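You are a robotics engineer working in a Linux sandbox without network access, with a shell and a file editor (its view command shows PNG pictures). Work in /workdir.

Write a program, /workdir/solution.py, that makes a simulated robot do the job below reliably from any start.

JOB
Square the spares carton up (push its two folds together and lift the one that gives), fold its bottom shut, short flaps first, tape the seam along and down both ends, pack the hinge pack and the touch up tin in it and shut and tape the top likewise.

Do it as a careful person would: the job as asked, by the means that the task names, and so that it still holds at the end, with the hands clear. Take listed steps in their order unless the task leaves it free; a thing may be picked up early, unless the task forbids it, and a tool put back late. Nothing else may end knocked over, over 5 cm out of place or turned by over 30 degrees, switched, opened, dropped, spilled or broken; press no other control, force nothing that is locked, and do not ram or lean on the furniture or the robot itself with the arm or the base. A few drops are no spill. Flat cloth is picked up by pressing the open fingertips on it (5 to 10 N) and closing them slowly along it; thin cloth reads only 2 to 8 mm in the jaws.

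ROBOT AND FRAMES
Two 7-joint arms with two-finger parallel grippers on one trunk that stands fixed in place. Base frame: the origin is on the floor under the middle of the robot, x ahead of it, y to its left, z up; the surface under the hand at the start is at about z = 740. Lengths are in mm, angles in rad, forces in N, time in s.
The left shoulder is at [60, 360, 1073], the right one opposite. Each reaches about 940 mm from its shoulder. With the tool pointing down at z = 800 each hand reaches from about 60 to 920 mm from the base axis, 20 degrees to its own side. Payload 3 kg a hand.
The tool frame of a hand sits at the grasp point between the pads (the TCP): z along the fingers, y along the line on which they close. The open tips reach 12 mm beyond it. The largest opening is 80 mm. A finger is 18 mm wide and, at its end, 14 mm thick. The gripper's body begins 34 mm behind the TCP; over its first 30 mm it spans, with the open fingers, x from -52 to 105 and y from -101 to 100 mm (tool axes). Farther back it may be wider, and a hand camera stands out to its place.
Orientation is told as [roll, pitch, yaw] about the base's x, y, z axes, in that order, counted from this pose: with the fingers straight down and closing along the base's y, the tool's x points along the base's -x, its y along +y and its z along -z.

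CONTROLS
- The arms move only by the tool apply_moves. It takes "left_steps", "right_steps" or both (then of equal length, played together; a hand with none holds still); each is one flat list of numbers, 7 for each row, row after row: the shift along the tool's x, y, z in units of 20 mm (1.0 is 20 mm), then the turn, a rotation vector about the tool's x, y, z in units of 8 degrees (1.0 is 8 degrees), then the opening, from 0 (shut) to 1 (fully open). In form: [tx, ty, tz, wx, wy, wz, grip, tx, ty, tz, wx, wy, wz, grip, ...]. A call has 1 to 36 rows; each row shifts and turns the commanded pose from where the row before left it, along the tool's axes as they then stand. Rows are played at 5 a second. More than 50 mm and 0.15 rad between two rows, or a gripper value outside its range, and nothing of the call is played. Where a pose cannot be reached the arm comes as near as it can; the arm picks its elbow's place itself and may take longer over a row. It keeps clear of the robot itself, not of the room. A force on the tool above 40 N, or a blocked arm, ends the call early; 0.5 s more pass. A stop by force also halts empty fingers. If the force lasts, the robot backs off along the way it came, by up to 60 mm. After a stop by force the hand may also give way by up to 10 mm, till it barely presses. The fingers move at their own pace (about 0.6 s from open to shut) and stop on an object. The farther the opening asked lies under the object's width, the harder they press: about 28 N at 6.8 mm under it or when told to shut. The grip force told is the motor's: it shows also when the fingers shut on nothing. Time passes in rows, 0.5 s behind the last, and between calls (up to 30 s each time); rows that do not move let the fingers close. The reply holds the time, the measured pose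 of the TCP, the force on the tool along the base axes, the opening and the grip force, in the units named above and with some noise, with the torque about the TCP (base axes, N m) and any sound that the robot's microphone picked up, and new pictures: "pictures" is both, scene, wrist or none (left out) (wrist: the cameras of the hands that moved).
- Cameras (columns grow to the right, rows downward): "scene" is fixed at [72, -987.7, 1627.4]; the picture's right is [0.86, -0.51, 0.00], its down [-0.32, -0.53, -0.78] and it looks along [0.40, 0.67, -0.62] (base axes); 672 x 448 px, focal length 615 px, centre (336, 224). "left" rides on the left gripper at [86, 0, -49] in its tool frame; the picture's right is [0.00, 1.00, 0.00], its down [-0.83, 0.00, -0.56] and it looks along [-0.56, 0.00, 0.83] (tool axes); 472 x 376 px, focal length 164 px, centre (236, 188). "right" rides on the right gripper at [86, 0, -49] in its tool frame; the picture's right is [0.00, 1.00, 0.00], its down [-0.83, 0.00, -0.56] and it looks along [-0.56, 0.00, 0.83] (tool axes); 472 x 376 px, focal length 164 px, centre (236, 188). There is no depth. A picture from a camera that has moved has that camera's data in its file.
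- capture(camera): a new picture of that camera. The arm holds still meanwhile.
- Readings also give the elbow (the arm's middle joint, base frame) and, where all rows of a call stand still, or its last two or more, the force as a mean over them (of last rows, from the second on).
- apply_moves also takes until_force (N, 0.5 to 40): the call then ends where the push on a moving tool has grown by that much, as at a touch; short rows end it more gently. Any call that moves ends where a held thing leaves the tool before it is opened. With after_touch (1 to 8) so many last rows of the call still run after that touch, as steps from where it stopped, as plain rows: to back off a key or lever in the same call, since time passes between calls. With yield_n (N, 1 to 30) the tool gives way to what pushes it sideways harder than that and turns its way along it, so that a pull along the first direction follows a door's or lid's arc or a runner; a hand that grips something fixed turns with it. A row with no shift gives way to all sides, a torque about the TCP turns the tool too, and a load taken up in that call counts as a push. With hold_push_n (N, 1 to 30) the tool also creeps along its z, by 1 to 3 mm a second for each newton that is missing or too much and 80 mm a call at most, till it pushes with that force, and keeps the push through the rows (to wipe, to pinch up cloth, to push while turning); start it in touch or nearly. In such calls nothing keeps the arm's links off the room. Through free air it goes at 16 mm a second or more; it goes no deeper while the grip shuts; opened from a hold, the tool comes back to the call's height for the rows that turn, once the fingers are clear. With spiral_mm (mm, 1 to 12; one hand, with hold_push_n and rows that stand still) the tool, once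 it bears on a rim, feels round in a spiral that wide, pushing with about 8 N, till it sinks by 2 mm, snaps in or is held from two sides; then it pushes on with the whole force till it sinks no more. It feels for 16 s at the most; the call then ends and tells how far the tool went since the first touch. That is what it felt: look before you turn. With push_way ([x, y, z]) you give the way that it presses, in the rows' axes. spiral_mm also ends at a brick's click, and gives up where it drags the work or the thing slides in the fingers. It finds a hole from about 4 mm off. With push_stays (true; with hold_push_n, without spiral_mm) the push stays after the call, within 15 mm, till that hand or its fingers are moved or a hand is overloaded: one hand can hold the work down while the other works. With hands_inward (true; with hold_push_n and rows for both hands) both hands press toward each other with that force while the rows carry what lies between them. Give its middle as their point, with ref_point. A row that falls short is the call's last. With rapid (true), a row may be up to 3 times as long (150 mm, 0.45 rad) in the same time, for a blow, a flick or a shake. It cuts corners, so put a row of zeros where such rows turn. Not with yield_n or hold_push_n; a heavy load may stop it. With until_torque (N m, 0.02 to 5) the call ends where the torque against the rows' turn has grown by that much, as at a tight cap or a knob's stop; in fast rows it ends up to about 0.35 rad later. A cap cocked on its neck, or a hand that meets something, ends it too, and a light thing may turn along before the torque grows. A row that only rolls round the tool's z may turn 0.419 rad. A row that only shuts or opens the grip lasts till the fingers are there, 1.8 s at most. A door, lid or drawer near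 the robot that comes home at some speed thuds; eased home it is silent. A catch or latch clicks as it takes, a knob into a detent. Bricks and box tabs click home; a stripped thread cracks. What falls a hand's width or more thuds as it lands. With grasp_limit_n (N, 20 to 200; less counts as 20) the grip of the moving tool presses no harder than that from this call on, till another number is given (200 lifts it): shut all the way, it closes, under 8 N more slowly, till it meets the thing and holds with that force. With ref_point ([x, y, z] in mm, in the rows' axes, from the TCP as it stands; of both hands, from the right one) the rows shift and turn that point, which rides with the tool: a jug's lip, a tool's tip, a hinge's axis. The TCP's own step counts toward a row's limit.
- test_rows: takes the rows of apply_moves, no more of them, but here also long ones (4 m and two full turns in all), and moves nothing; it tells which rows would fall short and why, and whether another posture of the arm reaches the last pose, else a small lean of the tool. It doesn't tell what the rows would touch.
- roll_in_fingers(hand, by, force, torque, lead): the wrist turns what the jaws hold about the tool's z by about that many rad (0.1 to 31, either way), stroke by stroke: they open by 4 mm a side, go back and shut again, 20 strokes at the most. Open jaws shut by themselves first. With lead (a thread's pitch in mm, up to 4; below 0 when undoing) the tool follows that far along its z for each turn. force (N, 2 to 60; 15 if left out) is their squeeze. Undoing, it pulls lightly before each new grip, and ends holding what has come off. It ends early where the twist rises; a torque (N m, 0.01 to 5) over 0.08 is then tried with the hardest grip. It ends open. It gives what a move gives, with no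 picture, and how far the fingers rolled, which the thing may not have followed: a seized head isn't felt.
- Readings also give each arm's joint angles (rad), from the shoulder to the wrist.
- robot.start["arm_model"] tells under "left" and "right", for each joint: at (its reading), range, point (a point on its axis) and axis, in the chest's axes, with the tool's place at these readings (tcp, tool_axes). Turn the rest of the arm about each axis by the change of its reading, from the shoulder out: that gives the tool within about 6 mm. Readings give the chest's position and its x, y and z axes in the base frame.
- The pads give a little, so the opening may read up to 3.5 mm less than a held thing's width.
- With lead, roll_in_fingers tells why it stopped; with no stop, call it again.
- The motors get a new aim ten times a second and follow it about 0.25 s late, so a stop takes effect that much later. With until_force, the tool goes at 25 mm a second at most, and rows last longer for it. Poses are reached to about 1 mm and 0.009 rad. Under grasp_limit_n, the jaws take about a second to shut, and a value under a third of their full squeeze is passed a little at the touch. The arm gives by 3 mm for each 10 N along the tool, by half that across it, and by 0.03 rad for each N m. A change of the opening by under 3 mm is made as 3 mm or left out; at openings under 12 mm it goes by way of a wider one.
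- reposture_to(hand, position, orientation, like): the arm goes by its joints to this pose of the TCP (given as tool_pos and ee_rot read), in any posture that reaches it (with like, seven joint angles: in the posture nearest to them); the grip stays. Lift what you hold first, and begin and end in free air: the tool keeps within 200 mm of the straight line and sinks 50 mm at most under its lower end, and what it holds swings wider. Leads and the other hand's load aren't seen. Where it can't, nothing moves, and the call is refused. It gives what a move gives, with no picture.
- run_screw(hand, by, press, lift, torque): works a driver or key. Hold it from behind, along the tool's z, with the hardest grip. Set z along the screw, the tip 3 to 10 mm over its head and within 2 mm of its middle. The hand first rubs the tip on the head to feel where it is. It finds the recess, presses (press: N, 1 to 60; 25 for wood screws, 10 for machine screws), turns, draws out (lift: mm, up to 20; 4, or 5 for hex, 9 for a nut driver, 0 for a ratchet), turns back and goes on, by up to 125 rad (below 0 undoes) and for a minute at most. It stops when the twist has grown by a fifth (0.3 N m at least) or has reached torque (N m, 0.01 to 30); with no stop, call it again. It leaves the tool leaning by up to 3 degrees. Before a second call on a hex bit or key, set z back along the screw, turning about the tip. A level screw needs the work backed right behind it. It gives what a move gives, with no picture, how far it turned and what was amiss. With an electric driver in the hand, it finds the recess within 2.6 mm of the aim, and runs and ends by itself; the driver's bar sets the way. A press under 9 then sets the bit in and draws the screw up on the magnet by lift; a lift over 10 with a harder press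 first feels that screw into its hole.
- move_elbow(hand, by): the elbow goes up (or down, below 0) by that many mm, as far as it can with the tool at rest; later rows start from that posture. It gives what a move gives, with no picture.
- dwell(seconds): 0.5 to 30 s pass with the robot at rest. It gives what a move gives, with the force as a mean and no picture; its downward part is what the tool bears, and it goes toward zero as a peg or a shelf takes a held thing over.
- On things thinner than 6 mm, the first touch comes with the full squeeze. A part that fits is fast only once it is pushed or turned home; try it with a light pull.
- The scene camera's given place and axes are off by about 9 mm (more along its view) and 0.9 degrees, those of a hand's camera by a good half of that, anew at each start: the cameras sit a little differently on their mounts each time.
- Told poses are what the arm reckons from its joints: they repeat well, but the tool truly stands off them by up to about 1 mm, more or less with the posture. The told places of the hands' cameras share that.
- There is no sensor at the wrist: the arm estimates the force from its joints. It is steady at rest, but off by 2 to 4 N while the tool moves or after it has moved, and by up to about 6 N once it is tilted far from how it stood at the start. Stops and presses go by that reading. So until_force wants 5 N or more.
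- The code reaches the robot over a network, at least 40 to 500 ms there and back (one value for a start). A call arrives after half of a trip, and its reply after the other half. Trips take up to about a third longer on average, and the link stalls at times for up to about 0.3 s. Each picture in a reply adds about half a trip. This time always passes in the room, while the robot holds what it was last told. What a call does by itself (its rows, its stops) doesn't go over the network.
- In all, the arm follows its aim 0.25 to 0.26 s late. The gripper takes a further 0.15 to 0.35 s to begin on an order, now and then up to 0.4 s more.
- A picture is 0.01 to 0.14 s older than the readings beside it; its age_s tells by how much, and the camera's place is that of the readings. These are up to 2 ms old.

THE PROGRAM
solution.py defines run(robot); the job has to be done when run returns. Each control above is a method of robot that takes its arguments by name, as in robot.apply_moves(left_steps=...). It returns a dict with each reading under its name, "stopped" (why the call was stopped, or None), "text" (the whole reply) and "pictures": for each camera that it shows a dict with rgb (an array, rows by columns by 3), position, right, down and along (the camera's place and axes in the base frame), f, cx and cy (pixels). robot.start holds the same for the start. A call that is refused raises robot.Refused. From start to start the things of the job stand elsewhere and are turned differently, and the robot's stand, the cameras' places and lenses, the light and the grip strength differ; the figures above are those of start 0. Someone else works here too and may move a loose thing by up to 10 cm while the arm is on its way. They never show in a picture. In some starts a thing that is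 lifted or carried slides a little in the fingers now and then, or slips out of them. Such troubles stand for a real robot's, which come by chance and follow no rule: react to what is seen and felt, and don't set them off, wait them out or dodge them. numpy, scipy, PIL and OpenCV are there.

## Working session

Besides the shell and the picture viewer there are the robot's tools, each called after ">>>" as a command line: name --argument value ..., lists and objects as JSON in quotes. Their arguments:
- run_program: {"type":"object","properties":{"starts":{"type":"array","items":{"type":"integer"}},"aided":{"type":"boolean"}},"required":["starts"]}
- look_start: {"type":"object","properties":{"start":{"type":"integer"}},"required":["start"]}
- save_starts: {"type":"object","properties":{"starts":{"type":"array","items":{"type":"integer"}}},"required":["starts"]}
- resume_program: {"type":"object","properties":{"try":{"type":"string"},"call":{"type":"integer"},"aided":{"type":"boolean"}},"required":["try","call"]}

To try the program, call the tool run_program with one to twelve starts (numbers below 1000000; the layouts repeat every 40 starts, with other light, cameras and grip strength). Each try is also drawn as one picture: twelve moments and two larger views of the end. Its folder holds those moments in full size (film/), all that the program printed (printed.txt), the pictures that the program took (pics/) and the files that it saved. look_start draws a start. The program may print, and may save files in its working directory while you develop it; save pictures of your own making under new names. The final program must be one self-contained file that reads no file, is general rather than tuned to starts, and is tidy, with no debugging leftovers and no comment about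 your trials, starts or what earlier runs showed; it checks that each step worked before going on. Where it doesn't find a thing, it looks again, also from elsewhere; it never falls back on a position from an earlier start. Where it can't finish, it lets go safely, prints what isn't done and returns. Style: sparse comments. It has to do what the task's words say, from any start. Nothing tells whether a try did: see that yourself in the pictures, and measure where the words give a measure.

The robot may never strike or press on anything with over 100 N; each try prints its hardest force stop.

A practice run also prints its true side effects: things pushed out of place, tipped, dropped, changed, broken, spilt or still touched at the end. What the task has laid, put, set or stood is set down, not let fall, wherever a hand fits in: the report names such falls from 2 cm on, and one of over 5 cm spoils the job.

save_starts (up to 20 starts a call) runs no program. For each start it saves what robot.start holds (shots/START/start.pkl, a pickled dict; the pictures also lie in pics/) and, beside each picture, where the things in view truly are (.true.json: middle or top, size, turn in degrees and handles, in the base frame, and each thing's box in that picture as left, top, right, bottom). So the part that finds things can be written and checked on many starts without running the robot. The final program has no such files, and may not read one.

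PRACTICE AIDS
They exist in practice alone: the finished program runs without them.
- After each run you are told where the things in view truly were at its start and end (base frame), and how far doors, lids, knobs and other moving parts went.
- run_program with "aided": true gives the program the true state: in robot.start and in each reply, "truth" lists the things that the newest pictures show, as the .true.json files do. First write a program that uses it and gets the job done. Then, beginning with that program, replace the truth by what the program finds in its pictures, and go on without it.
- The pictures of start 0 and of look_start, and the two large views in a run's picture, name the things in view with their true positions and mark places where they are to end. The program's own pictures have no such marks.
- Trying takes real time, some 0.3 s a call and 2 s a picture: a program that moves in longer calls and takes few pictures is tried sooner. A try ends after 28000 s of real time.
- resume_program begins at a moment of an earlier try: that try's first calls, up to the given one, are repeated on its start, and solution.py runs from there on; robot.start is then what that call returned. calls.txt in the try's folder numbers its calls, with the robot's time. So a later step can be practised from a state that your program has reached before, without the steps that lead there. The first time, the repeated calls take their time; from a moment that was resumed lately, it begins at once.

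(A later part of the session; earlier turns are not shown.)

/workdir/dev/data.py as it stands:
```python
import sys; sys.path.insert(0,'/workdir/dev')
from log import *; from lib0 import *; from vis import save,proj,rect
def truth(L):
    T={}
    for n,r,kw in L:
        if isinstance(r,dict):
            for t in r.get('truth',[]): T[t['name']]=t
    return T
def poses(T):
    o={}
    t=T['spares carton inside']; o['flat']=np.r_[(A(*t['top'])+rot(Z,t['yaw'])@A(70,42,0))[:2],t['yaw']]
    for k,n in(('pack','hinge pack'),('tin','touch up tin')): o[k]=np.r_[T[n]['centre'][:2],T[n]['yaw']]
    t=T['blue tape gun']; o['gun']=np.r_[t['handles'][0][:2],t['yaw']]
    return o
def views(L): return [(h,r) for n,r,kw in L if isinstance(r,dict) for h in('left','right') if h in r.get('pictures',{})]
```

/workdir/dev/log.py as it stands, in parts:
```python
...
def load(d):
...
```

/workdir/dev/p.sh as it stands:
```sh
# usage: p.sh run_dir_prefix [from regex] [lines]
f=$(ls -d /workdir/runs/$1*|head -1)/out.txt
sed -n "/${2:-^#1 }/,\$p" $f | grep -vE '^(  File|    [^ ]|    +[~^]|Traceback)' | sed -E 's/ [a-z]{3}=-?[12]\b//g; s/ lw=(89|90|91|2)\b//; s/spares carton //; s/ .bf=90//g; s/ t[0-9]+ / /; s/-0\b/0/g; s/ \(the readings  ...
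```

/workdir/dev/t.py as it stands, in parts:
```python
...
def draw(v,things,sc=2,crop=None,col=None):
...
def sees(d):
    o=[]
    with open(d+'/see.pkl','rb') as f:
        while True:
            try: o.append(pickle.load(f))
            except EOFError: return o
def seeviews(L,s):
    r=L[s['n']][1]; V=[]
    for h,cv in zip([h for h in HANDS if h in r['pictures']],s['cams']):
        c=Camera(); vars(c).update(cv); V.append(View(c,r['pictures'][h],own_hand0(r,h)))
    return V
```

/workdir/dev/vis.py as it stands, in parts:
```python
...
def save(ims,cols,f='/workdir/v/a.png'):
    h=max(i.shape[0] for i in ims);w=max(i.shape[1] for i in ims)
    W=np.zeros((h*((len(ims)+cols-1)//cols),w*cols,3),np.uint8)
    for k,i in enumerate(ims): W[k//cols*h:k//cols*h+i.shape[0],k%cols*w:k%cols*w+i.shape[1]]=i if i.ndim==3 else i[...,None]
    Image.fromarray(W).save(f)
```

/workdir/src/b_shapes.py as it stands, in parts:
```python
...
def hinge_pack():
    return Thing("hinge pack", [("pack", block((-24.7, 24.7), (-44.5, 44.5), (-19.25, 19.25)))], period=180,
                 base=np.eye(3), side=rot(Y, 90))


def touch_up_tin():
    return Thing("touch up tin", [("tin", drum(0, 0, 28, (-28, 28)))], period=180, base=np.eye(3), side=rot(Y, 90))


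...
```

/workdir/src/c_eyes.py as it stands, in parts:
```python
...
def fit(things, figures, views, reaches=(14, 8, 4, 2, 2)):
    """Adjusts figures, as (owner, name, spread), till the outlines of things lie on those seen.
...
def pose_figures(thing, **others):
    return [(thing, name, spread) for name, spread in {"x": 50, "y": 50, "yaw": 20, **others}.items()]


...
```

>>> run_program --starts '[17,15,35,10,23,4]' --aided true

```text
start 17: the program ran to its end; ended at 277 s after 96 calls; force stops 0; side effects: none; picture: runs/052_start17/film.png
truly, at the start (base frame, mm): spares carton middle [749.0, -168.0, 742.0], turned -117.0 degrees; hinge pack middle [838.0, 65.0, 760.0], turned 23.0 degrees; spares carton inside top [712.0, -149.0, 813.0], turned -117.0 degrees; touch up tin middle [819.0, 204.0, 769.0], turned -36.0 degrees; spares carton back bottom flap middle [611.0, -255.0, 751.0], turned to 0.0 degrees (shut 90.0, open 0.0); spares carton right wall middle [672.0, -320.0, 744.0], turned to 2.0 degrees (shut 90.0, open 0.0); spares carton back wall middle [685.0, -293.0, 751.0], turned to 178.0 degrees (shut 90.0, open 0.0); circuit breaker middle [735.0, 375.0, 778.0], turned -90.0 degrees; spares carton back top flap middle [760.0, -331.0, 751.0], turned to 0.0 degrees (shut 90.0, open 0.0); circuit breaker middle [735.0, 425.0, 778.0], turned -90.0 degrees; thumb screw middle [635.0, 460.0, 758.0], turned -90.0 degrees; spares carton front bottom flap middle [674.0, -130.0, 742.0], turned to 0.0 degrees (shut 90.0, open 0.0); spares carton left bottom flap middle [692.0, -105.0, 748.0], turned to 0.0 degrees (shut 90.0, open 0.0); fault current switch middle [735.0, 490.0, 778.0], turned -90.0 degrees; spares carton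 left wall middle [763.0, -142.0, 748.0], turned to 2.0 degrees (shut 90.0, open 0.0); circuit breaker middle [865.0, 390.0, 778.0], turned -90.0 degrees
truly, at the end (base frame, mm): spares carton middle [598.0, -107.0, 859.0], turned 0.0 degrees; hinge pack middle [648.0, 275.0, 760.0], turned 90.0 degrees; touch up tin middle [819.0, 204.0, 769.0], turned -36.0 degrees; spares carton back bottom flap middle [598.0, 13.0, 934.0], turned to 42.1 degrees (shut 90.0, open 0.0); spares carton front bottom flap middle [598.0, -83.0, 934.0], turned to 42.1 degrees (shut 90.0, open 0.0); spares carton right bottom flap middle [664.0, -35.0, 906.0], turned to 85.9 degrees (shut 90.0, open 0.0); spares carton back wall middle [598.0, 37.0, 859.0], turned to 90.1 degrees (shut 90.0, open 0.0); spares carton left bottom flap middle [532.0, -35.0, 906.0], turned to 85.9 degrees (shut 90.0, open 0.0); spares carton left wall middle [496.0, -35.0, 859.0], turned to 89.9 degrees (shut 90.0, open 0.0); spares carton back top flap middle [598.0, 37.0, 775.0], turned to 0.3 degrees (shut 90.0, open 0.0); spares carton front top flap middle [598.0, -106.0, 775.0], turned to 0.7 degrees (shut 90.0, open 0.0); spares carton left top flap middle [496.0, -35.0, 779.0], turned to 0.0 degrees (shut 90.0, open 0.0); circuit breaker middle [735.0, 375.0, 778.0], turned -90.0 degrees
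truly, parts that move: spares carton back bottom flap turns from 90 (shut) to 0 (open) degrees: 0 at the start, -0.2 to 89.2 on the way, 42.1 at the end; spares carton right wall turns from 90 (shut) to 0 (open) degrees: 2 at the start, 2 to 102 on the way, 89.9 at the end; spares carton back wall turns from 90 (shut) to 0 (open) degrees: 178 at the start, 78 to 178 on the way, 90.1 at the end; spares carton back top flap turns from 90 (shut) to 0 (open) degrees: 0 at the start, 0 to 0.9 on the way, 0.3 at the end; spares carton front bottom flap turns from 90 (shut) to 0 (open) degrees: 0 at the start, 0 to 89.6 on the way, 42.1 at the end; spares carton left bottom flap turns from 90 (shut) to 0 (open) degrees: 0 at the start, 0 to 93.3 on the way, 85.9 at the end; spares carton left wall turns from 90 (shut) to 0 (open) degrees: 2 at the start, 2 to 102 on the way, 89.9 at the end; spares carton right bottom flap turns from 90 (shut) to 0 (open) degrees: -0 at the start, -0 to 93.4 on the way, 85.9 at the end

start 15: the program ran to its end; ended at 729 s after 291 calls; force stops 0; side effects: none; picture: runs/052_start15/film.png
truly, at the start (base frame, mm): spares carton middle [700.0, -160.0, 742.0], turned -90.0 degrees; hinge pack middle [864.0, -17.0, 760.0], turned -100.0 degrees; spares carton inside top [658.0, -160.0, 813.0], turned -90.0 degrees; touch up tin middle [692.0, 83.0, 769.0], turned -20.0 degrees; circuit breaker middle [685.0, 325.0, 778.0], turned -90.0 degrees; spares carton back bottom flap middle [616.0, -300.0, 751.0], turned to 0.0 degrees (shut 90.0, open 0.0); thumb screw middle [585.0, 410.0, 758.0], turned -90.0 degrees; circuit breaker middle [685.0, 375.0, 778.0], turned -90.0 degrees; spares carton back wall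 middle [700.0, -300.0, 751.0], turned to 178.0 degrees (shut 90.0, open 0.0); spares carton front bottom flap middle [616.0, -160.0, 742.0], turned to 0.0 degrees (shut 90.0, open 0.0); fault current switch middle [685.0, 440.0, 778.0], turned -90.0 degrees; spares carton left bottom flap middle [620.0, -130.0, 748.0], turned to 0.0 degrees (shut 90.0, open 0.0); spares carton back top flap middle [784.0, -300.0, 751.0], turned to 0.0 degrees (shut 90.0, open 0.0); circuit breaker middle [815.0, 340.0, 778.0], turned -90.0 degrees; spares carton left wall middle [700.0, -130.0, 748.0], turned to 2.0 degrees (shut 90.0, open 0.0); blue tape gun middle [709.0, -546.0, 769.0], turned 10.0 degrees
truly, at the end (base frame, mm): spares carton middle [594.0, 48.0, 790.0], turned 1.0 degrees; spares carton back top flap middle [597.0, -60.0, 838.0], turned to 90.3 degrees (shut 90.0, open 0.0); spares carton front top flap middle [595.0, 13.0, 838.0], turned to 90.3 degrees (shut 90.0, open 0.0); spares carton left top flap middle [530.0, -25.0, 834.0], turned to 89.9 degrees (shut 90.0, open 0.0); spares carton right top flap middle [662.0, -22.0, 834.0], turned to 89.9 degrees (shut 90.0, open 0.0); spares carton back wall middle [597.0, -95.0, 790.0], turned to 90.2 degrees (shut 90.0, open 0.0); spares carton left wall middle [494.0, -25.0, 790.0], turned to 89.8 degrees (shut 90.0, open 0.0); circuit breaker middle [685.0, 325.0, 778.0], turned -90.0 degrees; circuit breaker middle [685.0, 375.0, 778.0], turned -90.0 degrees; thumb screw middle [585.0, 410.0, 758.0], turned -90.0 degrees; circuit breaker middle [815.0, 340.0, 778.0], turned -90.0 degrees; fault current switch middle [685.0, 440.0, 778.0], turned -90.0 degrees; circuit breaker middle [815.0, 390.0, 778.0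], turned -90.0 degrees
truly, parts that move: spares carton back bottom flap turns from 90 (shut) to 0 (open) degrees: 0 at the start, -0.1 to 90.3 on the way, 90 at the end; spares carton back wall turns from 90 (shut) to 0 (open) degrees: 178 at the start, 79.8 to 178 on the way, 90.2 at the end; spares carton front bottom flap turns from 90 (shut) to 0 (open) degrees: 0 at the start, 0 to 90.3 on the way, 90 at the end; spares carton left bottom flap turns from 90 (shut) to 0 (open) degrees: 0 at the start, 0 to 93.9 on the way, 89.7 at the end; spares carton back top flap turns from 90 (shut) to 0 (open) degrees: 0 at the start, -66.9 to 90.3 on the way, 90.3 at the end; spares carton left wall turns from 90 (shut) to 0 (open) degrees: 2 at the start, 2 to 100.2 on the way, 89.8 at the end; spares carton left top flap turns from 90 (shut) to 0 (open) degrees: 0 at the start, -0.8 to 93.6 on the way, 89.9 at the end; spares carton front top flap turns from 90 (shut) to 0 (open) degrees: 0 at the start, -67.7 to 90.3 on the way, 90.3 at the end

start 35: the program ran to its end; ended at 84 s after 42 calls; force stops 0; side effects: none; picture: runs/052_start35/film.png
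truly, at the start (base frame, mm): spares carton middle [624.0, -99.0, 742.0], turned -63.0 degrees; hinge pack middle [698.0, 113.0, 760.0], turned 53.0 degrees; spares carton inside top [586.0, -119.0, 813.0], turned -63.0 degrees; touch up tin middle [818.0, 56.0, 769.0], turned 137.0 degrees; spares carton back bottom flap middle [614.0, -262.0, 751.0], turned to 0.0 degrees (shut 90.0, open 0.0); spares carton front bottom flap middle [549.0, -138.0, 742.0], turned to 0.0 degrees (shut 90.0, open 0.0); spares carton back wall middle [688.0, -223.0, 751.0], turned to 178.0 degrees (shut 90.0, open 0.0); circuit breaker middle [685.0, 375.0, 778.0], turned -90.0 degrees; spares carton left bottom flap middle [539.0, -109.0, 748.0], turned to 0.0 degrees (shut 90.0, open 0.0); circuit breaker middle [685.0, 425.0, 778.0], turned -90.0 degrees; thumb screw middle [585.0, 460.0, 758.0], turned -90.0 degrees; spares carton left wall middle [610.0, -73.0, 748.0], turned to 2.0 degrees (shut 90.0, open 0.0); spares carton back top flap middle [763.0, -185.0, 751.0], turned to 0.0 degrees (shut 90.0, open 0.0); blue tape gun middle [701.0, -527.0, 769.0], turned 8.0 degrees; spares carton left top flap middle [681.0, -36.0, 748.0], turned to 0.0 degrees (shut 90.0, open 0.0); fault current switch middle [685.0, 490.0, 778.0], turned -90.0 degrees
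truly, at the end (base frame, mm): hinge pack middle [698.0, 113.0, 760.0], turned 53.0 degrees; spares carton inside top [586.0, -119.0, 813.0], turned -63.0 degrees; touch up tin middle [820.0, 209.0, 769.0], turned 176.0 degrees; spares carton left wall middle [610.0, -73.0, 748.0], turned to 2.0 degrees (shut 90.0, open 0.0); spares carton left bottom flap middle [539.0, -109.0, 748.0], turned to 0.0 degrees (shut 90.0, open 0.0); spares carton back bottom flap middle [614.0, -262.0, 751.0], turned to 0.0 degrees (shut 90.0, open 0.0); spares carton front bottom flap middle [549.0, -138.0, 742.0], turned to 0.0 degrees (shut 90.0, open 0.0); spares carton back wall middle [688.0, -223.0, 751.0], turned to 178.0 degrees (shut 90.0, open 0.0); spares carton left top flap middle [681.0, -36.0, 748.0], turned to 0.0 degrees (shut 90.0, open 0.0); spares carton front top flap middle [698.0, -61.0, 742.0], turned to 0.0 degrees (shut 90.0, open 0.0); spares carton back top flap middle [763.0, -185.0, 751.0], turned to 0.0 degrees (shut 90.0, open 0.0); blue tape gun middle [701.0, -527.0, 769.0], turned 8.0 degrees; spares carton leaflet middle [1023.0, -251.0, 873.0], turned -97.0 degrees
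truly, parts that move: spares carton back bottom flap turns from 90 (shut) to 0 (open) degrees: 0 at the start, 0 to 0 on the way, 0 at the end; spares carton front bottom flap turns from 90 (shut) to 0 (open) degrees: 0 at the start, 0 to 0 on the way, 0 at the end; spares carton back wall turns from 90 (shut) to 0 (open) degrees: 178 at the start, 178 to 178 on the way, 178 at the end; spares carton left bottom flap turns from 90 (shut) to 0 (open) degrees: 0 at the start, 0 to 0 on the way, 0 at the end; spares carton left wall turns from 90 (shut) to 0 (open) degrees: 2 at the start, 2 to 2 on the way, 2 at the end; spares carton back top flap turns from 90 (shut) to 0 (open) degrees: 0 at the start, 0 to 0 on the way, 0 at the end; spares carton left top flap turns from 90 (shut) to 0 (open) degrees: 0 at the start, 0 to 0 on the way, 0 at the end; spares carton front top flap turns from 90 (shut) to 0 (open) degrees: 0 at the start, 0 to 0 on the way, 0 at the end

start 10: the program ran to its end; ended at 316 s after 123 calls; force stops 0; side effects: none; picture: runs/052_start10/film.png
truly, at the start (base frame, mm): hinge pack middle [672.0, 24.0, 760.0], turned 120.0 degrees; spares carton inside top [714.0, -134.0, 813.0], turned -112.0 degrees; touch up tin middle [806.0, 73.0, 769.0], turned 52.0 degrees; spares carton back bottom flap middle [623.0, -249.0, 751.0], turned to 0.0 degrees (shut 90.0, open 0.0); spares carton right bottom flap middle [615.0, -278.0, 744.0], turned to -0.0 degrees (shut 90.0, open 0.0); spares carton back wall middle [701.0, -280.0, 751.0], turned to 178.0 degrees (shut 90.0, open 0.0); spares carton front bottom flap middle [675.0, -119.0, 742.0], turned to 0.0 degrees (shut 90.0, open 0.0); spares carton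 right wall middle [690.0, -308.0, 744.0], turned to 2.0 degrees (shut 90.0, open 0.0); spares carton left bottom flap middle [690.0, -92.0, 748.0], turned to 0.0 degrees (shut 90.0, open 0.0); circuit breaker middle [735.0, 375.0, 778.0], turned -90.0 degrees; spares carton left wall middle [764.0, -122.0, 748.0], turned to 2.0 degrees (shut 90.0, open 0.0); spares carton back top flap middle [779.0, -311.0, 751.0], turned to 0.0 degrees (shut 90.0, open 0.0); circuit breaker middle [735.0, 425.0, 778.0], turned -90.0 degrees; spares carton right top flap middle [764.0, -337.0, 744.0], turned to -0.0 degrees (shut 90.0, open 0.0); thumb screw middle [635.0, 460.0, 758.0], turned -90.0 degrees; circuit breaker middle [865.0, 390.0, 778.0], turned -90.0 degrees
truly, at the end (base frame, mm): spares carton middle [596.0, -107.0, 859.0], turned 0.0 degrees; hinge pack middle [644.0, 275.0, 760.0], turned -90.0 degrees; touch up tin middle [805.0, 220.0, 769.0], turned -13.0 degrees; spares carton back bottom flap middle [596.0, 13.0, 934.0], turned to 41.6 degrees (shut 90.0, open 0.0); spares carton front bottom flap middle [596.0, -84.0, 934.0], turned to 41.6 degrees (shut 90.0, open 0.0); spares carton right bottom flap middle [662.0, -36.0, 906.0], turned to 85.8 degrees (shut 90.0, open 0.0); spares carton back wall middle [596.0, 36.0, 859.0], turned to 90.1 degrees (shut 90.0, open 0.0); spares carton left bottom flap middle [530.0, -36.0, 906.0], turned to 85.8 degrees (shut 90.0, open 0.0); spares carton right wall middle [698.0, -35.0, 859.0], turned to 89.9 degrees (shut 90.0, open 0.0); spares carton left wall middle [494.0, -36.0, 859.0], turned to 89.9 degrees (shut 90.0, open 0.0); spares carton back top flap middle [596.0, 36.0, 775.0], turned to 0.2 degrees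 (shut 90.0, open 0.0); spares carton front top flap middle [596.0, -107.0, 775.0], turned to 0.2 degrees (shut 90.0, open 0.0); spares carton right top flap middle [698.0, -36.0, 779.0], turned to 0.0 degrees (shut 90.0, open 0.0); spares carton left top flap middle [494.0, -36.0, 779.0], turned to -0.0 degrees (shut 90.0, open 0.0); circuit breaker middle [735.0, 375.0, 778.0], turned -90.0 degrees
truly, parts that move: spares carton back bottom flap turns from 90 (shut) to 0 (open) degrees: 0 at the start, -0.1 to 88.6 on the way, 41.6 at the end; spares carton right bottom flap turns from 90 (shut) to 0 (open) degrees: -0 at the start, -0 to 93.6 on the way, 85.8 at the end; spares carton back wall turns from 90 (shut) to 0 (open) degrees: 178 at the start, 76.3 to 178 on the way, 90.1 at the end; spares carton front bottom flap turns from 90 (shut) to 0 (open) degrees: 0 at the start, 0 to 88.9 on the way, 41.6 at the end; spares carton right wall turns from 90 (shut) to 0 (open) degrees: 2 at the start, 2 to 103.7 on the way, 89.9 at the end; spares carton left bottom flap turns from 90 (shut) to 0 (open) degrees: 0 at the start, 0 to 93.8 on the way, 85.8 at the end; spares carton left wall turns from 90 (shut) to 0 (open) degrees: 2 at the start, 2 to 103.7 on the way, 89.9 at the end; spares carton back top flap turns from 90 (shut) to 0 (open) degrees: 0 at the start, -0.7 to 0.8 on the way, 0.2 at the end

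start 23: the program ran to its end; ended at 280 s after 96 calls; force stops 0; side effects: none; picture: runs/052_start23/film.png
truly, at the start (base frame, mm): spares carton middle [688.0, 30.0, 742.0], turned -73.0 degrees; hinge pack middle [770.0, 216.0, 760.0], turned -101.0 degrees; spares carton inside top [648.0, 18.0, 813.0], turned -73.0 degrees; touch up tin middle [815.0, 341.0, 769.0], turned 156.0 degrees; spares carton back bottom flap middle [648.0, -128.0, 751.0], turned to 0.0 degrees (shut 90.0, open 0.0); spares carton front bottom flap middle [608.0, 6.0, 742.0], turned to 0.0 degrees (shut 90.0, open 0.0); spares carton left bottom flap middle [603.0, 36.0, 748.0], turned to 0.0 degrees (shut 90.0, open 0.0); spares carton right bottom flap middle [660.0, -156.0, 744.0], turned to -0.0 degrees (shut 90.0, open 0.0); spares carton back wall middle [728.0, -104.0, 751.0], turned to 178.0 degrees (shut 90.0, open 0.0); spares carton left wall middle [679.0, 59.0, 748.0], turned to 2.0 degrees (shut 90.0, open 0.0); spares carton right wall middle [737.0, -133.0, 744.0], turned to 2.0 degrees (shut 90.0, open 0.0); spares carton back top flap middle [808.0, -80.0, 751.0], turned to 0.0 degrees (shut 90.0, open 0.0); spares carton left top flap middle [756.0, 82.0, 748.0], turned to 0.0 degrees (shut 90.0, open 0.0); spares carton front top flap middle [768.0, 54.0, 742.0], turned to 0.0 degrees (shut 90.0, open 0.0); circuit breaker middle [735.0, 475.0, 778.0], turned -90.0 degrees; spares carton right top flap middle [813.0, -110.0, 744.0], turned to -0.0 degrees (shut 90.0, open 0.0)
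truly, at the end (base frame, mm): spares carton middle [597.0, -107.0, 859.0], turned 0.0 degrees; hinge pack middle [720.0, 291.0, 760.0], turned 179.0 degrees; touch up tin middle [815.0, 341.0, 769.0], turned 156.0 degrees; spares carton front bottom flap middle [597.0, -84.0, 934.0], turned to 41.8 degrees (shut 90.0, open 0.0); spares carton back bottom flap middle [597.0, 13.0, 934.0], turned to 41.7 degrees (shut 90.0, open 0.0); spares carton right bottom flap middle [663.0, -36.0, 906.0], turned to 85.9 degrees (shut 90.0, open 0.0); spares carton back wall middle [597.0, 36.0, 859.0], turned to 90.1 degrees (shut 90.0, open 0.0); spares carton left bottom flap middle [531.0, -35.0, 906.0], turned to 85.8 degrees (shut 90.0, open 0.0); spares carton right wall middle [699.0, -36.0, 859.0], turned to 89.9 degrees (shut 90.0, open 0.0); spares carton left wall middle [495.0, -35.0, 859.0], turned to 89.9 degrees (shut 90.0, open 0.0); spares carton front top flap middle [597.0, -107.0, 775.0], turned to 0.6 degrees (shut 90.0, open 0.0); spares carton back top flap middle [597.0, 36.0, 775.0], turned to 0.1 degrees (shut 90.0, open 0.0); spares carton right top flap middle [699.0, -36.0, 779.0], turned to -0.0 degrees (shut 90.0, open 0.0); spares carton left top flap middle [495.0, -35.0, 779.0], turned to 0.3 degrees (shut 90.0, open 0.0); blue tape gun middle [748.0, -390.0, 769.0], turned -1.0 degrees
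truly, parts that move: spares carton back bottom flap turns from 90 (shut) to 0 (open) degrees: 0 at the start, 0 to 89.1 on the way, 41.7 at the end; spares carton front bottom flap turns from 90 (shut) to 0 (open) degrees: 0 at the start, 0 to 89.5 on the way, 41.8 at the end; spares carton left bottom flap turns from 90 (shut) to 0 (open) degrees: 0 at the start, 0 to 94.2 on the way, 85.8 at the end; spares carton right bottom flap turns from 90 (shut) to 0 (open) degrees: -0 at the start, -0.1 to 92.4 on the way, 85.9 at the end; spares carton back wall turns from 90 (shut) to 0 (open) degrees: 178 at the start, 77 to 178 on the way, 90.1 at the end; spares carton left wall turns from 90 (shut) to 0 (open) degrees: 2 at the start, 2 to 103 on the way, 89.9 at the end; spares carton right wall turns from 90 (shut) to 0 (open) degrees: 2 at the start, 2 to 103 on the way, 89.9 at the end; spares carton back top flap turns from 90 (shut) to 0 (open) degrees: 0 at the start, -1.2 to 0.3 on the way, 0.1 at the end

start 4: the program ran to its end; ended at 651 s after 273 calls; force stops 0; side effects: none; picture: runs/052_start4/film.png
truly, at the start (base frame, mm): spares carton middle [686.0, -29.0, 742.0], turned -109.0 degrees; hinge pack middle [835.0, 118.0, 760.0], turned -2.0 degrees; spares carton inside top [646.0, -15.0, 813.0], turned -109.0 degrees; touch up tin middle [831.0, 266.0, 769.0], turned -73.0 degrees; spares carton back bottom flap middle [561.0, -134.0, 751.0], turned to 0.0 degrees (shut 90.0, open 0.0); spares carton back wall middle [641.0, -161.0, 751.0], turned to 178.0 degrees (shut 90.0, open 0.0); circuit breaker middle [685.0, 425.0, 778.0], turned -90.0 degrees; spares carton front bottom flap middle [607.0, -1.0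, 742.0], turned to 0.0 degrees (shut 90.0, open 0.0); circuit breaker middle [685.0, 475.0, 778.0], turned -90.0 degrees; spares carton back top flap middle [720.0, -188.0, 751.0], turned to 0.0 degrees (shut 90.0, open 0.0); spares carton left bottom flap middle [620.0, 26.0, 748.0], turned to 0.0 degrees (shut 90.0, open 0.0); thumb screw middle [585.0, 510.0, 758.0], turned -90.0 degrees; spares carton left wall middle [696.0, 0.0, 748.0], turned to 2.0 degrees (shut 90.0, open 0.0); circuit breaker middle [815.0, 440.0, 778.0], turned -90.0 degrees; fault current switch middle [685.0, 540.0, 778.0], turned -90.0 degrees; spares carton front top flap middle [765.0, -56.0, 742.0], turned to 0.0 degrees (shut 90.0, open 0.0)
truly, at the end (base frame, mm): spares carton middle [594.0, 44.0, 790.0], turned 0.0 degrees; spares carton back top flap middle [595.0, -64.0, 838.0], turned to 90.3 degrees (shut 90.0, open 0.0); spares carton front top flap middle [594.0, 9.0, 838.0], turned to 90.3 degrees (shut 90.0, open 0.0); spares carton left top flap middle [528.0, -28.0, 834.0], turned to 90.0 degrees (shut 90.0, open 0.0); spares carton right top flap middle [661.0, -27.0, 834.0], turned to 90.0 degrees (shut 90.0, open 0.0); spares carton back wall middle [595.0, -99.0, 790.0], turned to 90.2 degrees (shut 90.0, open 0.0); spares carton left wall middle [493.0, -28.0, 790.0], turned to 89.8 degrees (shut 90.0, open 0.0); circuit breaker middle [685.0, 425.0, 778.0], turned -90.0 degrees; blue tape gun middle [713.0, -482.0, 769.0], turned 8.0 degrees
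truly, parts that move: spares carton back bottom flap turns from 90 (shut) to 0 (open) degrees: 0 at the start, 0 to 90.3 on the way, 90 at the end; spares carton back wall turns from 90 (shut) to 0 (open) degrees: 178 at the start, 75.9 to 178 on the way, 90.2 at the end; spares carton front bottom flap turns from 90 (shut) to 0 (open) degrees: 0 at the start, 0 to 90.3 on the way, 90 at the end; spares carton back top flap turns from 90 (shut) to 0 (open) degrees: 0 at the start, -66.8 to 90.3 on the way, 90.3 at the end; spares carton left bottom flap turns from 90 (shut) to 0 (open) degrees: 0 at the start, 0 to 93.5 on the way, 89.7 at the end; spares carton left wall turns from 90 (shut) to 0 (open) degrees: 2 at the start, 2 to 104.1 on the way, 89.8 at the end; spares carton front top flap turns from 90 (shut) to 0 (open) degrees: 0 at the start, -67 to 90.4 on the way, 90.3 at the end; spares carton right wall turns from 90 (shut) to 0 (open) degrees: 2 at the start, 2 to 90.5 on the way, 89.8 at the end
```

```bash
cd /workdir; python3 dev/sum.py 052; sh dev/p.sh 052_start17 '^#(6[0-9]) \|^#62 ' 22 | cut -c1-150;  sh dev/p.sh 052_start35 '^#6 ' 34 | cut -c1-150
```

```text
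052_start10 #123 back_off:560 t316 lay0 F(20, '#84 fold_long_flaps:972') pack q0.56 e3.4 tin q0.60 e1.6 gun q0.82 e1.1 carton q0.83 e2.1
      #28 set_aside:796 t63 stopped in row 8 (left hand): the held thing left the tool; 
      #28 Could not set aside: the hand is empty.
      #123 Stopped, as the step 'turn seam ahead' does not work. Still to do: shut and tape the bottom, pack the hinge pa
052_start15 #291 see_carton:730 t729 lay42 F(21, '#188 put_in:1147') pack q0.66 e4.9 tin q0.46 e1.4 gun q0.00 e2.4 carton q0.80 e2.5
      #191 Could not put in: the touch up tin is not seen in the carton.
052_start17 #96 back_off:560 t276 lay0 F(19, '#33 lift_fold:897') pack q0.71 e2.9 tin q0.83 e2.2 gun q0.85 e0.8 carton q0.83 e1.8
      #96 Stopped, as the step 'turn seam ahead' does not work. Still to do: shut and tape the bottom, pack the hinge pa
052_start23 #96 back_off:560 t280 lay0 F(19, '#57 fold_long_flaps:972') pack q0.60 e1.2 tin q0.82 e0.4 gun q0.82 e2.9 carton q0.86 e2.0
      #96 Stopped, as the step 'turn seam ahead' does not work. Still to do: shut and tape the bottom, pack the hinge pa
052_start35 #42 back_off:560 t84 lay0 F(6, '#13 set_aside:795') pack q0.54 e633.8 tin q0.58 e1.3 gun q0.82 e1.1 carton q0.66 e0.0
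      #22 hover:751 t55 out of reach, approached as far as the arm can: row 10 (row 
      #23 hover:751 t56 out of reach, approached as far as the arm can: row 1 (row 1
      #24 hover:751 t58 out of reach, approached as far as the arm can: row 1 (row 1
      #25 hover:751 t59 out of reach, approached as far as the arm can: row 1 (row 1
      #26 hover:751 t60 out of reach, approached as far as the arm can: row 1 (row 1
      #27 hover:751 t61 out of reach, approached as far as the arm can: row 1 (row 1
      #28 hover:751 t62 out of reach, approached as far as the arm can: row 1 (row 1
      #29 hover:751 t63 out of reach, approached as far as the arm can: row 1 (row 1
      #30 hover:751 t64 out of reach, approached as far as the arm can: row 1 (row 1
      #30 Could not set aside: a pose is out of reach.
      #33 search:743 t74 out of reach, approached as far as the arm can: row 3 (row 3
      #34 search:743 t75 out of reach, approached as far as the arm can: row 1 (row 1
      #35 search:743 t76 out of reach, approached as far as the arm can: row 1 (row 1
      #36 search:743 t77 out of reach, approached as far as the arm can: row 1 (row 1
      #37 search:743 t78 out of reach, approached as far as the arm can: row 1 (row 1
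      #38 search:743 t79 out of reach, approached as far as the arm can: row 1 (row 1
      #39 search:743 t80 out of reach, approached as far as the arm can: row 1 (row 1
      #40 search:743 t81 out of reach, approached as far as the arm can: row 1 (row 1
      #41 search:743 t82 out of reach, approached as far as the arm can: row 1 (row 1
      #42 Stopped, as a pose is out of reach. Still to do: square the carton, shut and tape the bottom, pack the hinge p
052_start4 #273 see_carton:730 t650 lay36 F(21, '#246 draw_tape:1083') pack q0.79 e1.5 tin q0.74 e1.4 gun q0.00 e2.6 carton q0.76 e1.5
#62 crease_long_flaps:983 L[641 98 1004] F[0 2 2] R[632 -165 1005] F[0 -1 0] bbf=36 fbf=34 lbf=88 lw=87 rbf=88 
#63 crease_long_flaps:984 L[645 45 1004] F[1 2 1] R[628 -112 1004] F[0 0 0] bbf=36 fbf=34 lbf=88 lw=87 rbf=88 
#64 crease_long_flaps:985 L[630 47 920] F[0 1 12] R[644 -115 920] F[0 0 8] bbf=89 lw=87 
#65 crease_long_flaps:986 L[630 47 992] F[0 0 0] R[643 -115 993] F[1 -1 0] bbf=44 fbf=44 lbf=88 lw=88 rbf=88 
#66 crease_long_flaps:987 L[624 112 1035] F[-2 1 0] R[649 -178 1036] F[0 0 0] bbf=44 fbf=44 lbf=88 lw=88 rbf=88 
#67 see_carton:730 L[637 91 1077] F[-1 0 0] R[637 -159 1079] F[0 0 0] bbf=44 fbf=44 lbf=88 lw=88 rbf=88 
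   SEE q0.94 [635.9 -33.6 274.9] {'corner': 87, 'bottom_short': 89, 'bottom_long': 44, 'long_skew': 1} err [0.1  1.4 0.1]
#68 turn_seam_ahead:1004 L[624 98 882] F[-1 0 1] R[647 -164 882] F[0 0 0] bbf=44 fbf=44 lbf=88 lw=88 rbf=88 
#69 turn_seam_ahead:1005 L[627 82 889] F[-1 11 0] R[646 -148 889] F[1 -10 -2] bbf=42 fbf=42 lbf=86 rbf=86 
#70 turn_seam_ahead:1006 L[480 -36 889] F[-11 1 0] R[710 -36 891] F[10 0 0] bbf=40 fbf=40 lbf=86 rbf=86 
#71 turn_seam_ahead:1007 L[471 -35 882] F[0 0 0] R[718 -34 882] F[1 1 0] bbf=40 fbf=40 lbf=86 rbf=86 
#72 turn_seam_ahead:1008 L[471 -34 912] F[0 0 0] R[719 -35 912] F[-1 -2 0] bbf=40 fbf=40 lbf=86 rbf=86 
#73 turn_seam_ahead:1009 L[513 82 1032] F[0 0 -1] R[676 -152 1032] F[0 -2 0] bbf=40 fbf=40 lbf=86 rbf=86 
#74 see_carton:730 L[594 91 1080] F[-1 -1 0] R[595 -161 1078] F[0 0 0] bbf=40 fbf=40 lbf=86 rbf=86 
   SEE q0.93 [594.5 -26.2  0. ] {'corner': 90, 'bottom_short': 89, 'bottom_long': 41, 'long_skew': -1} err [ 0.   1.3 0. ]
#75 turn_seam_ahead:1004 L[595 76 881] F[0 0 1] R[595 -127 881] F[0 1 0] bbf=40 fbf=40 lbf=86 rbf=86 
#76 turn_seam_ahead:1005 L[595 60 889] F[0 11 0] R[596 -111 889] F[0 -11 0] bbf=42 fbf=42 lbf=86 rbf=86 
#77 turn_seam_ahead:1006 L[636 51 888] F[-1 11 0] R[636 -120 889] F[1 -11 0] bbf=42 fbf=42 lbf=86 rbf=86 
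#78 turn_seam_ahead:1007 L[635 58 881] F[0 0 1] R[636 -127 881] F[1 0 -1] bbf=42 fbf=42 lbf=86 rbf=86 
#79 turn_seam_ahead:1008 L[635 59 911] F[0 -1 0] R[636 -127 912] F[-1 -2 0] bbf=42 fbf=42 lbf=86 rbf=86 
#80 turn_seam_ahead:1009 L[634 77 1031] F[-1 0 0] R[636 -146 1031] F[1 -2 -1] bbf=42 fbf=42 lbf=86 rbf=86 
#81 see_carton:730 L[635 90 1079] F[-1 -1 0] R[636 -159 1079] F[0 0 0] bbf=42 fbf=42 lbf=86 rbf=86 
#6 pick:782 L[785 70 1060] F[0 -1 0] R[560 -335 1060] F[1 0 -1] 
#7 hover:751 L[818 56 922] F[-1 -2 -1] 
   SEE touch up tin q0.87 [817.8  56.  -10.5] {} err [0.2 0.  32.5]
#8 pick:784 L[818 55 833] F[-1 -1 0] 
#9 pick:785 L[818 55 792] F[0 1 -2] 
#10 shut_on:758 L[818 55 792] F[0 2 -2] w55.9 in[4 1 23] t0 
#11 shut_on:760 L[818 55 792] F[0 2 -2] w55.9 in[4 1 23] t0 
   SEE touch up tin q0.58 [817.   55.3 -25.8] {} err [ 0.   0.3 17.2]
#12 pick:788 L[818 55 806] F[0 -1 -3] w55.9 in[4 0 23] t0 
#13 set_aside:795 L[818 56 861] F[3 -3 -4] w55.9 in[4 1 22] t0 
#14 set_aside:796 L[820 210 805] F[-1 0 -2] w55.9 in[3 1 23] t1 
#15 set_aside:797 L[820 210 792] F[-1 -2 1] w55.9 in[4 1 23] t0 
#16 set_aside:798 L[820 210 791] F[-1 -2 0] 
#17 set_aside:799 L[820 210 830] F[0 0 0] 
#18 hover:751 L[821 211 920] F[1 -1 0]  
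   SEE touch up tin q0.70 [819.  210.3  91.4] {} err [-1.   1.3  5.4]
#19 see_carton:730 L[655 -38 985] F[0 -2 0] R[655 -287 985] F[2 2 -1] 
   SEE q0.66 [ 655.3 -163.1  -62.9] {} 
#20 pick:782 L[697 113 985] F[0 -1 -2] R[560 -335 1060] F[2 1 -2] 
#21 hover:751 L[698 113 909] F[0 -1 0] 
   SEE hinge pack q0.54 [ 711.1 -520.8    0.9] {} err [  13.1 -633.8   37.9]
#22 hover:751 L[704 -252 908] F[-2 -1 -1] left hand out of reach: row 10 (row 10: the arm is stretched; short by 22.0 mm and 0.052 rad)
#23 hover:751 L[704 -253 908] F[-2 -1 -1] left hand out of reach: row 1 (row 1: the arm is stretched; short by 29.0 mm and 0.07 rad)
#24 hover:751 L[702 -255 908] F[-1 -2 -1] left hand out of reach: row 1 (row 1: the arm is stretched; short by 28.0 mm and 0.07 rad)
#25 hover:751 L[702 -255 908] F[-1 -2 -1] left hand out of reach: row 1 (row 1: the arm is stretched; short by 28.0 mm and 0.07 rad)
#26 hover:751 L[702 -256 909] F[0 -3 -1] left hand out of reach: row 1 (row 1: the arm is stretched; short by 28.0 mm and 0.07 rad)
#27 hover:751 L[700 -257 908] F[0 -2 -2] left hand out of reach: row 1 (row 1: the arm is stretched; short by 27.0 mm and 0.052 rad)
#28 hover:751 L[701 -259 909] F[-1 -2 -2] left hand out of reach: row 1 (row 1: the arm is stretched; short by 26.0 mm and 0.052 rad)
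#29 hover:751 L[700 -259 908] F[1 -2 1] left hand out of reach: row 1 (row 1: the arm is stretched; short by 26.0 mm and 0.052 rad)
#30 hover:751 L[700 -260 908] F[0 -1 -1] left hand out of reach: row 1 (row 1: the arm is stretched; short by 25.0 mm and 0.052 rad)
Could not set aside: a pose is out of reach.
#31 retrace:550 L[656 -38 985] F[2 -1 -2] R[656 -287 986] F[1 -2 0] 
#32 back_off:560 L[655 -38 1045] F[0 0 -1] R[656 -287 1045] F[2 1 -2] 
#33 search:743 L[603 -130 1031] F[-1 -1 0] left hand out of reach: row 3 (row 3: the arm would meet the other arm; short by 7.0 mm and 0.0 rad)
```

```bash
cd /workdir; sh dev/p.sh 052_start17 '^#81 ' 18 | grep -A1 see_carton | cut -c1-150; grep -h -A1 'shut_on:760' runs/052*/out.txt | grep SEE | cut -c8-90; python3 - <<'E'
exec(open('/workdir/dev/t.py').read())
d='/workdir/runs/052_start35'; L=load(d); S=sees(d); ims=[]
for s in S:
    if s['n'] in (21,):
        g=hinge_pack(); vars(g).update(s['before']); V=seeviews(L,s); print(g.x,g.y,g.yaw,V[0].camera.tint)
        q=fit([g],pose_figures(g),V); print(q,g.x,g.y,g.yaw,g.z)
        ims+=[draw(V[-1],[g],3,crop=(400,400)),draw(V[-1],[g],3,crop=(400,400),col='pack')]
d='/workdir/runs/052_start15'; L=load(d); S=sees(d)
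for s in S:
    if s['n'] in (191,):
        g=touch_up_tin(); vars(g).update(s['before']); V=seeviews(L,s)
        q=fit([g],pose_figures(g),V); print(q,g.x,g.y,g.yaw,g.z)
        ims+=[draw(V[-1],[g],3,crop=(400,400)),draw(V[-1],[g],3,crop=(400,400),col='tin')]
save(ims,2)
E
```

```text
#81 see_carton:730 L[635 90 1079] F[-1 -1 0] R[636 -159 1079] F[0 0 0] bbf=42 fbf=42 lbf=86 rbf=86 
   SEE q0.88 [594.9 -33.7   0.4] {'corner': 91, 'bottom_short': 88, 'bottom_long': 43, 'long_skew': 0} err [-1.1  1.3  0.4]
--
#88 see_carton:730 L[634 90 1078] F[-1 0 0] R[636 -160 1079] F[-1 -1 0] bbf=42 fbf=42 lbf=86 rbf=86 
   SEE q0.87 [596.2 -34.9   0.5] {'corner': 91, 'bottom_short': 87, 'bottom_long': 44, 'long_skew': 0} err [-1.3  1.1  0.5]
--
#95 see_carton:730 L[634 90 1078] F[0 -1 1] R[636 -160 1078] F[-1 0 -1] bbf=42 fbf=42 lbf=86 rbf=86 
   SEE q0.89 [597.4 -33.7   0.3] {'corner': 90, 'bottom_short': 86, 'bottom_long': 44, 'long_skew': -1} err [0.6  1.3  0.3]
touch up tin q0.60 [805.2  72.7   6.6] {} err [-0.8  0.7 44.6]
hinge pack q0.56 [673.8  28.4 -60.2] {} err [ 1.8  3.4 -0.2]
hinge pack q0.64 [662.4  96.3 -18.1] {} err [-0.6  3.3 -0.1]
touch up tin q0.91 [691.7  82.8 -27.4] {} err [-0.3 -0.2 -7.4]
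hinge pack q0.69 [863.4 -19.   74.5] {} err [-0.6 -3.  -5.5]
tape gun q0.00 [ 617.9 -578.2   10.1] {} err [-2.1  0.8  0.1]
hinge pack q0.69 [599.7 266.5  89. ] {} err [-1.3  0.5 -0. ]
touch up tin q0.88 [793.8 222.8 -42.5] {} err [-0.2 -0.2 42.5]
tape gun q0.06 [ 616.6 -578.7   10.3] {} err [-2.4  0.3  0.3]
hinge pack q0.71 [836.4  67.3  19.7] {} err [-1.6  1.3 -3.3]
hinge pack q0.60 [ 769.7  216.7 -100.4] {} err [-0.3  0.7  0.6]
touch up tin q0.58 [817.   55.3 -25.8] {} err [ 0.   0.3 17.2]
hinge pack q0.87 [833.7 116.8  -2.3] {} err [-1.3 -1.2 -0.3]
tape gun q0.00 [ 620.6 -508.     8.1] {} err [-0.4 -0.   0.1]
hinge pack q0.79 [707.8 264.2  44.5] {} err [-0.2 -0.8 -0.5]
touch up tin q0.85 [830.8 264.7  21.1] {} err [-0.2 -1.3  4.1]
tape gun q0.00 [ 620.8 -510.7    8.2] {} err [-1.2  0.3  0.2]
697.4540437844387 112.60590909031545 52.730337130391966 [-0.08  0.19]
[np.float64(0.4069767441860465)] 696.963994321923 113.05395694857208 52.34840628206552 0.0
[np.float64(0.4642857142857143)] 653.7312665035065 -30.784088729645763 92.12640395579612 7.0
```

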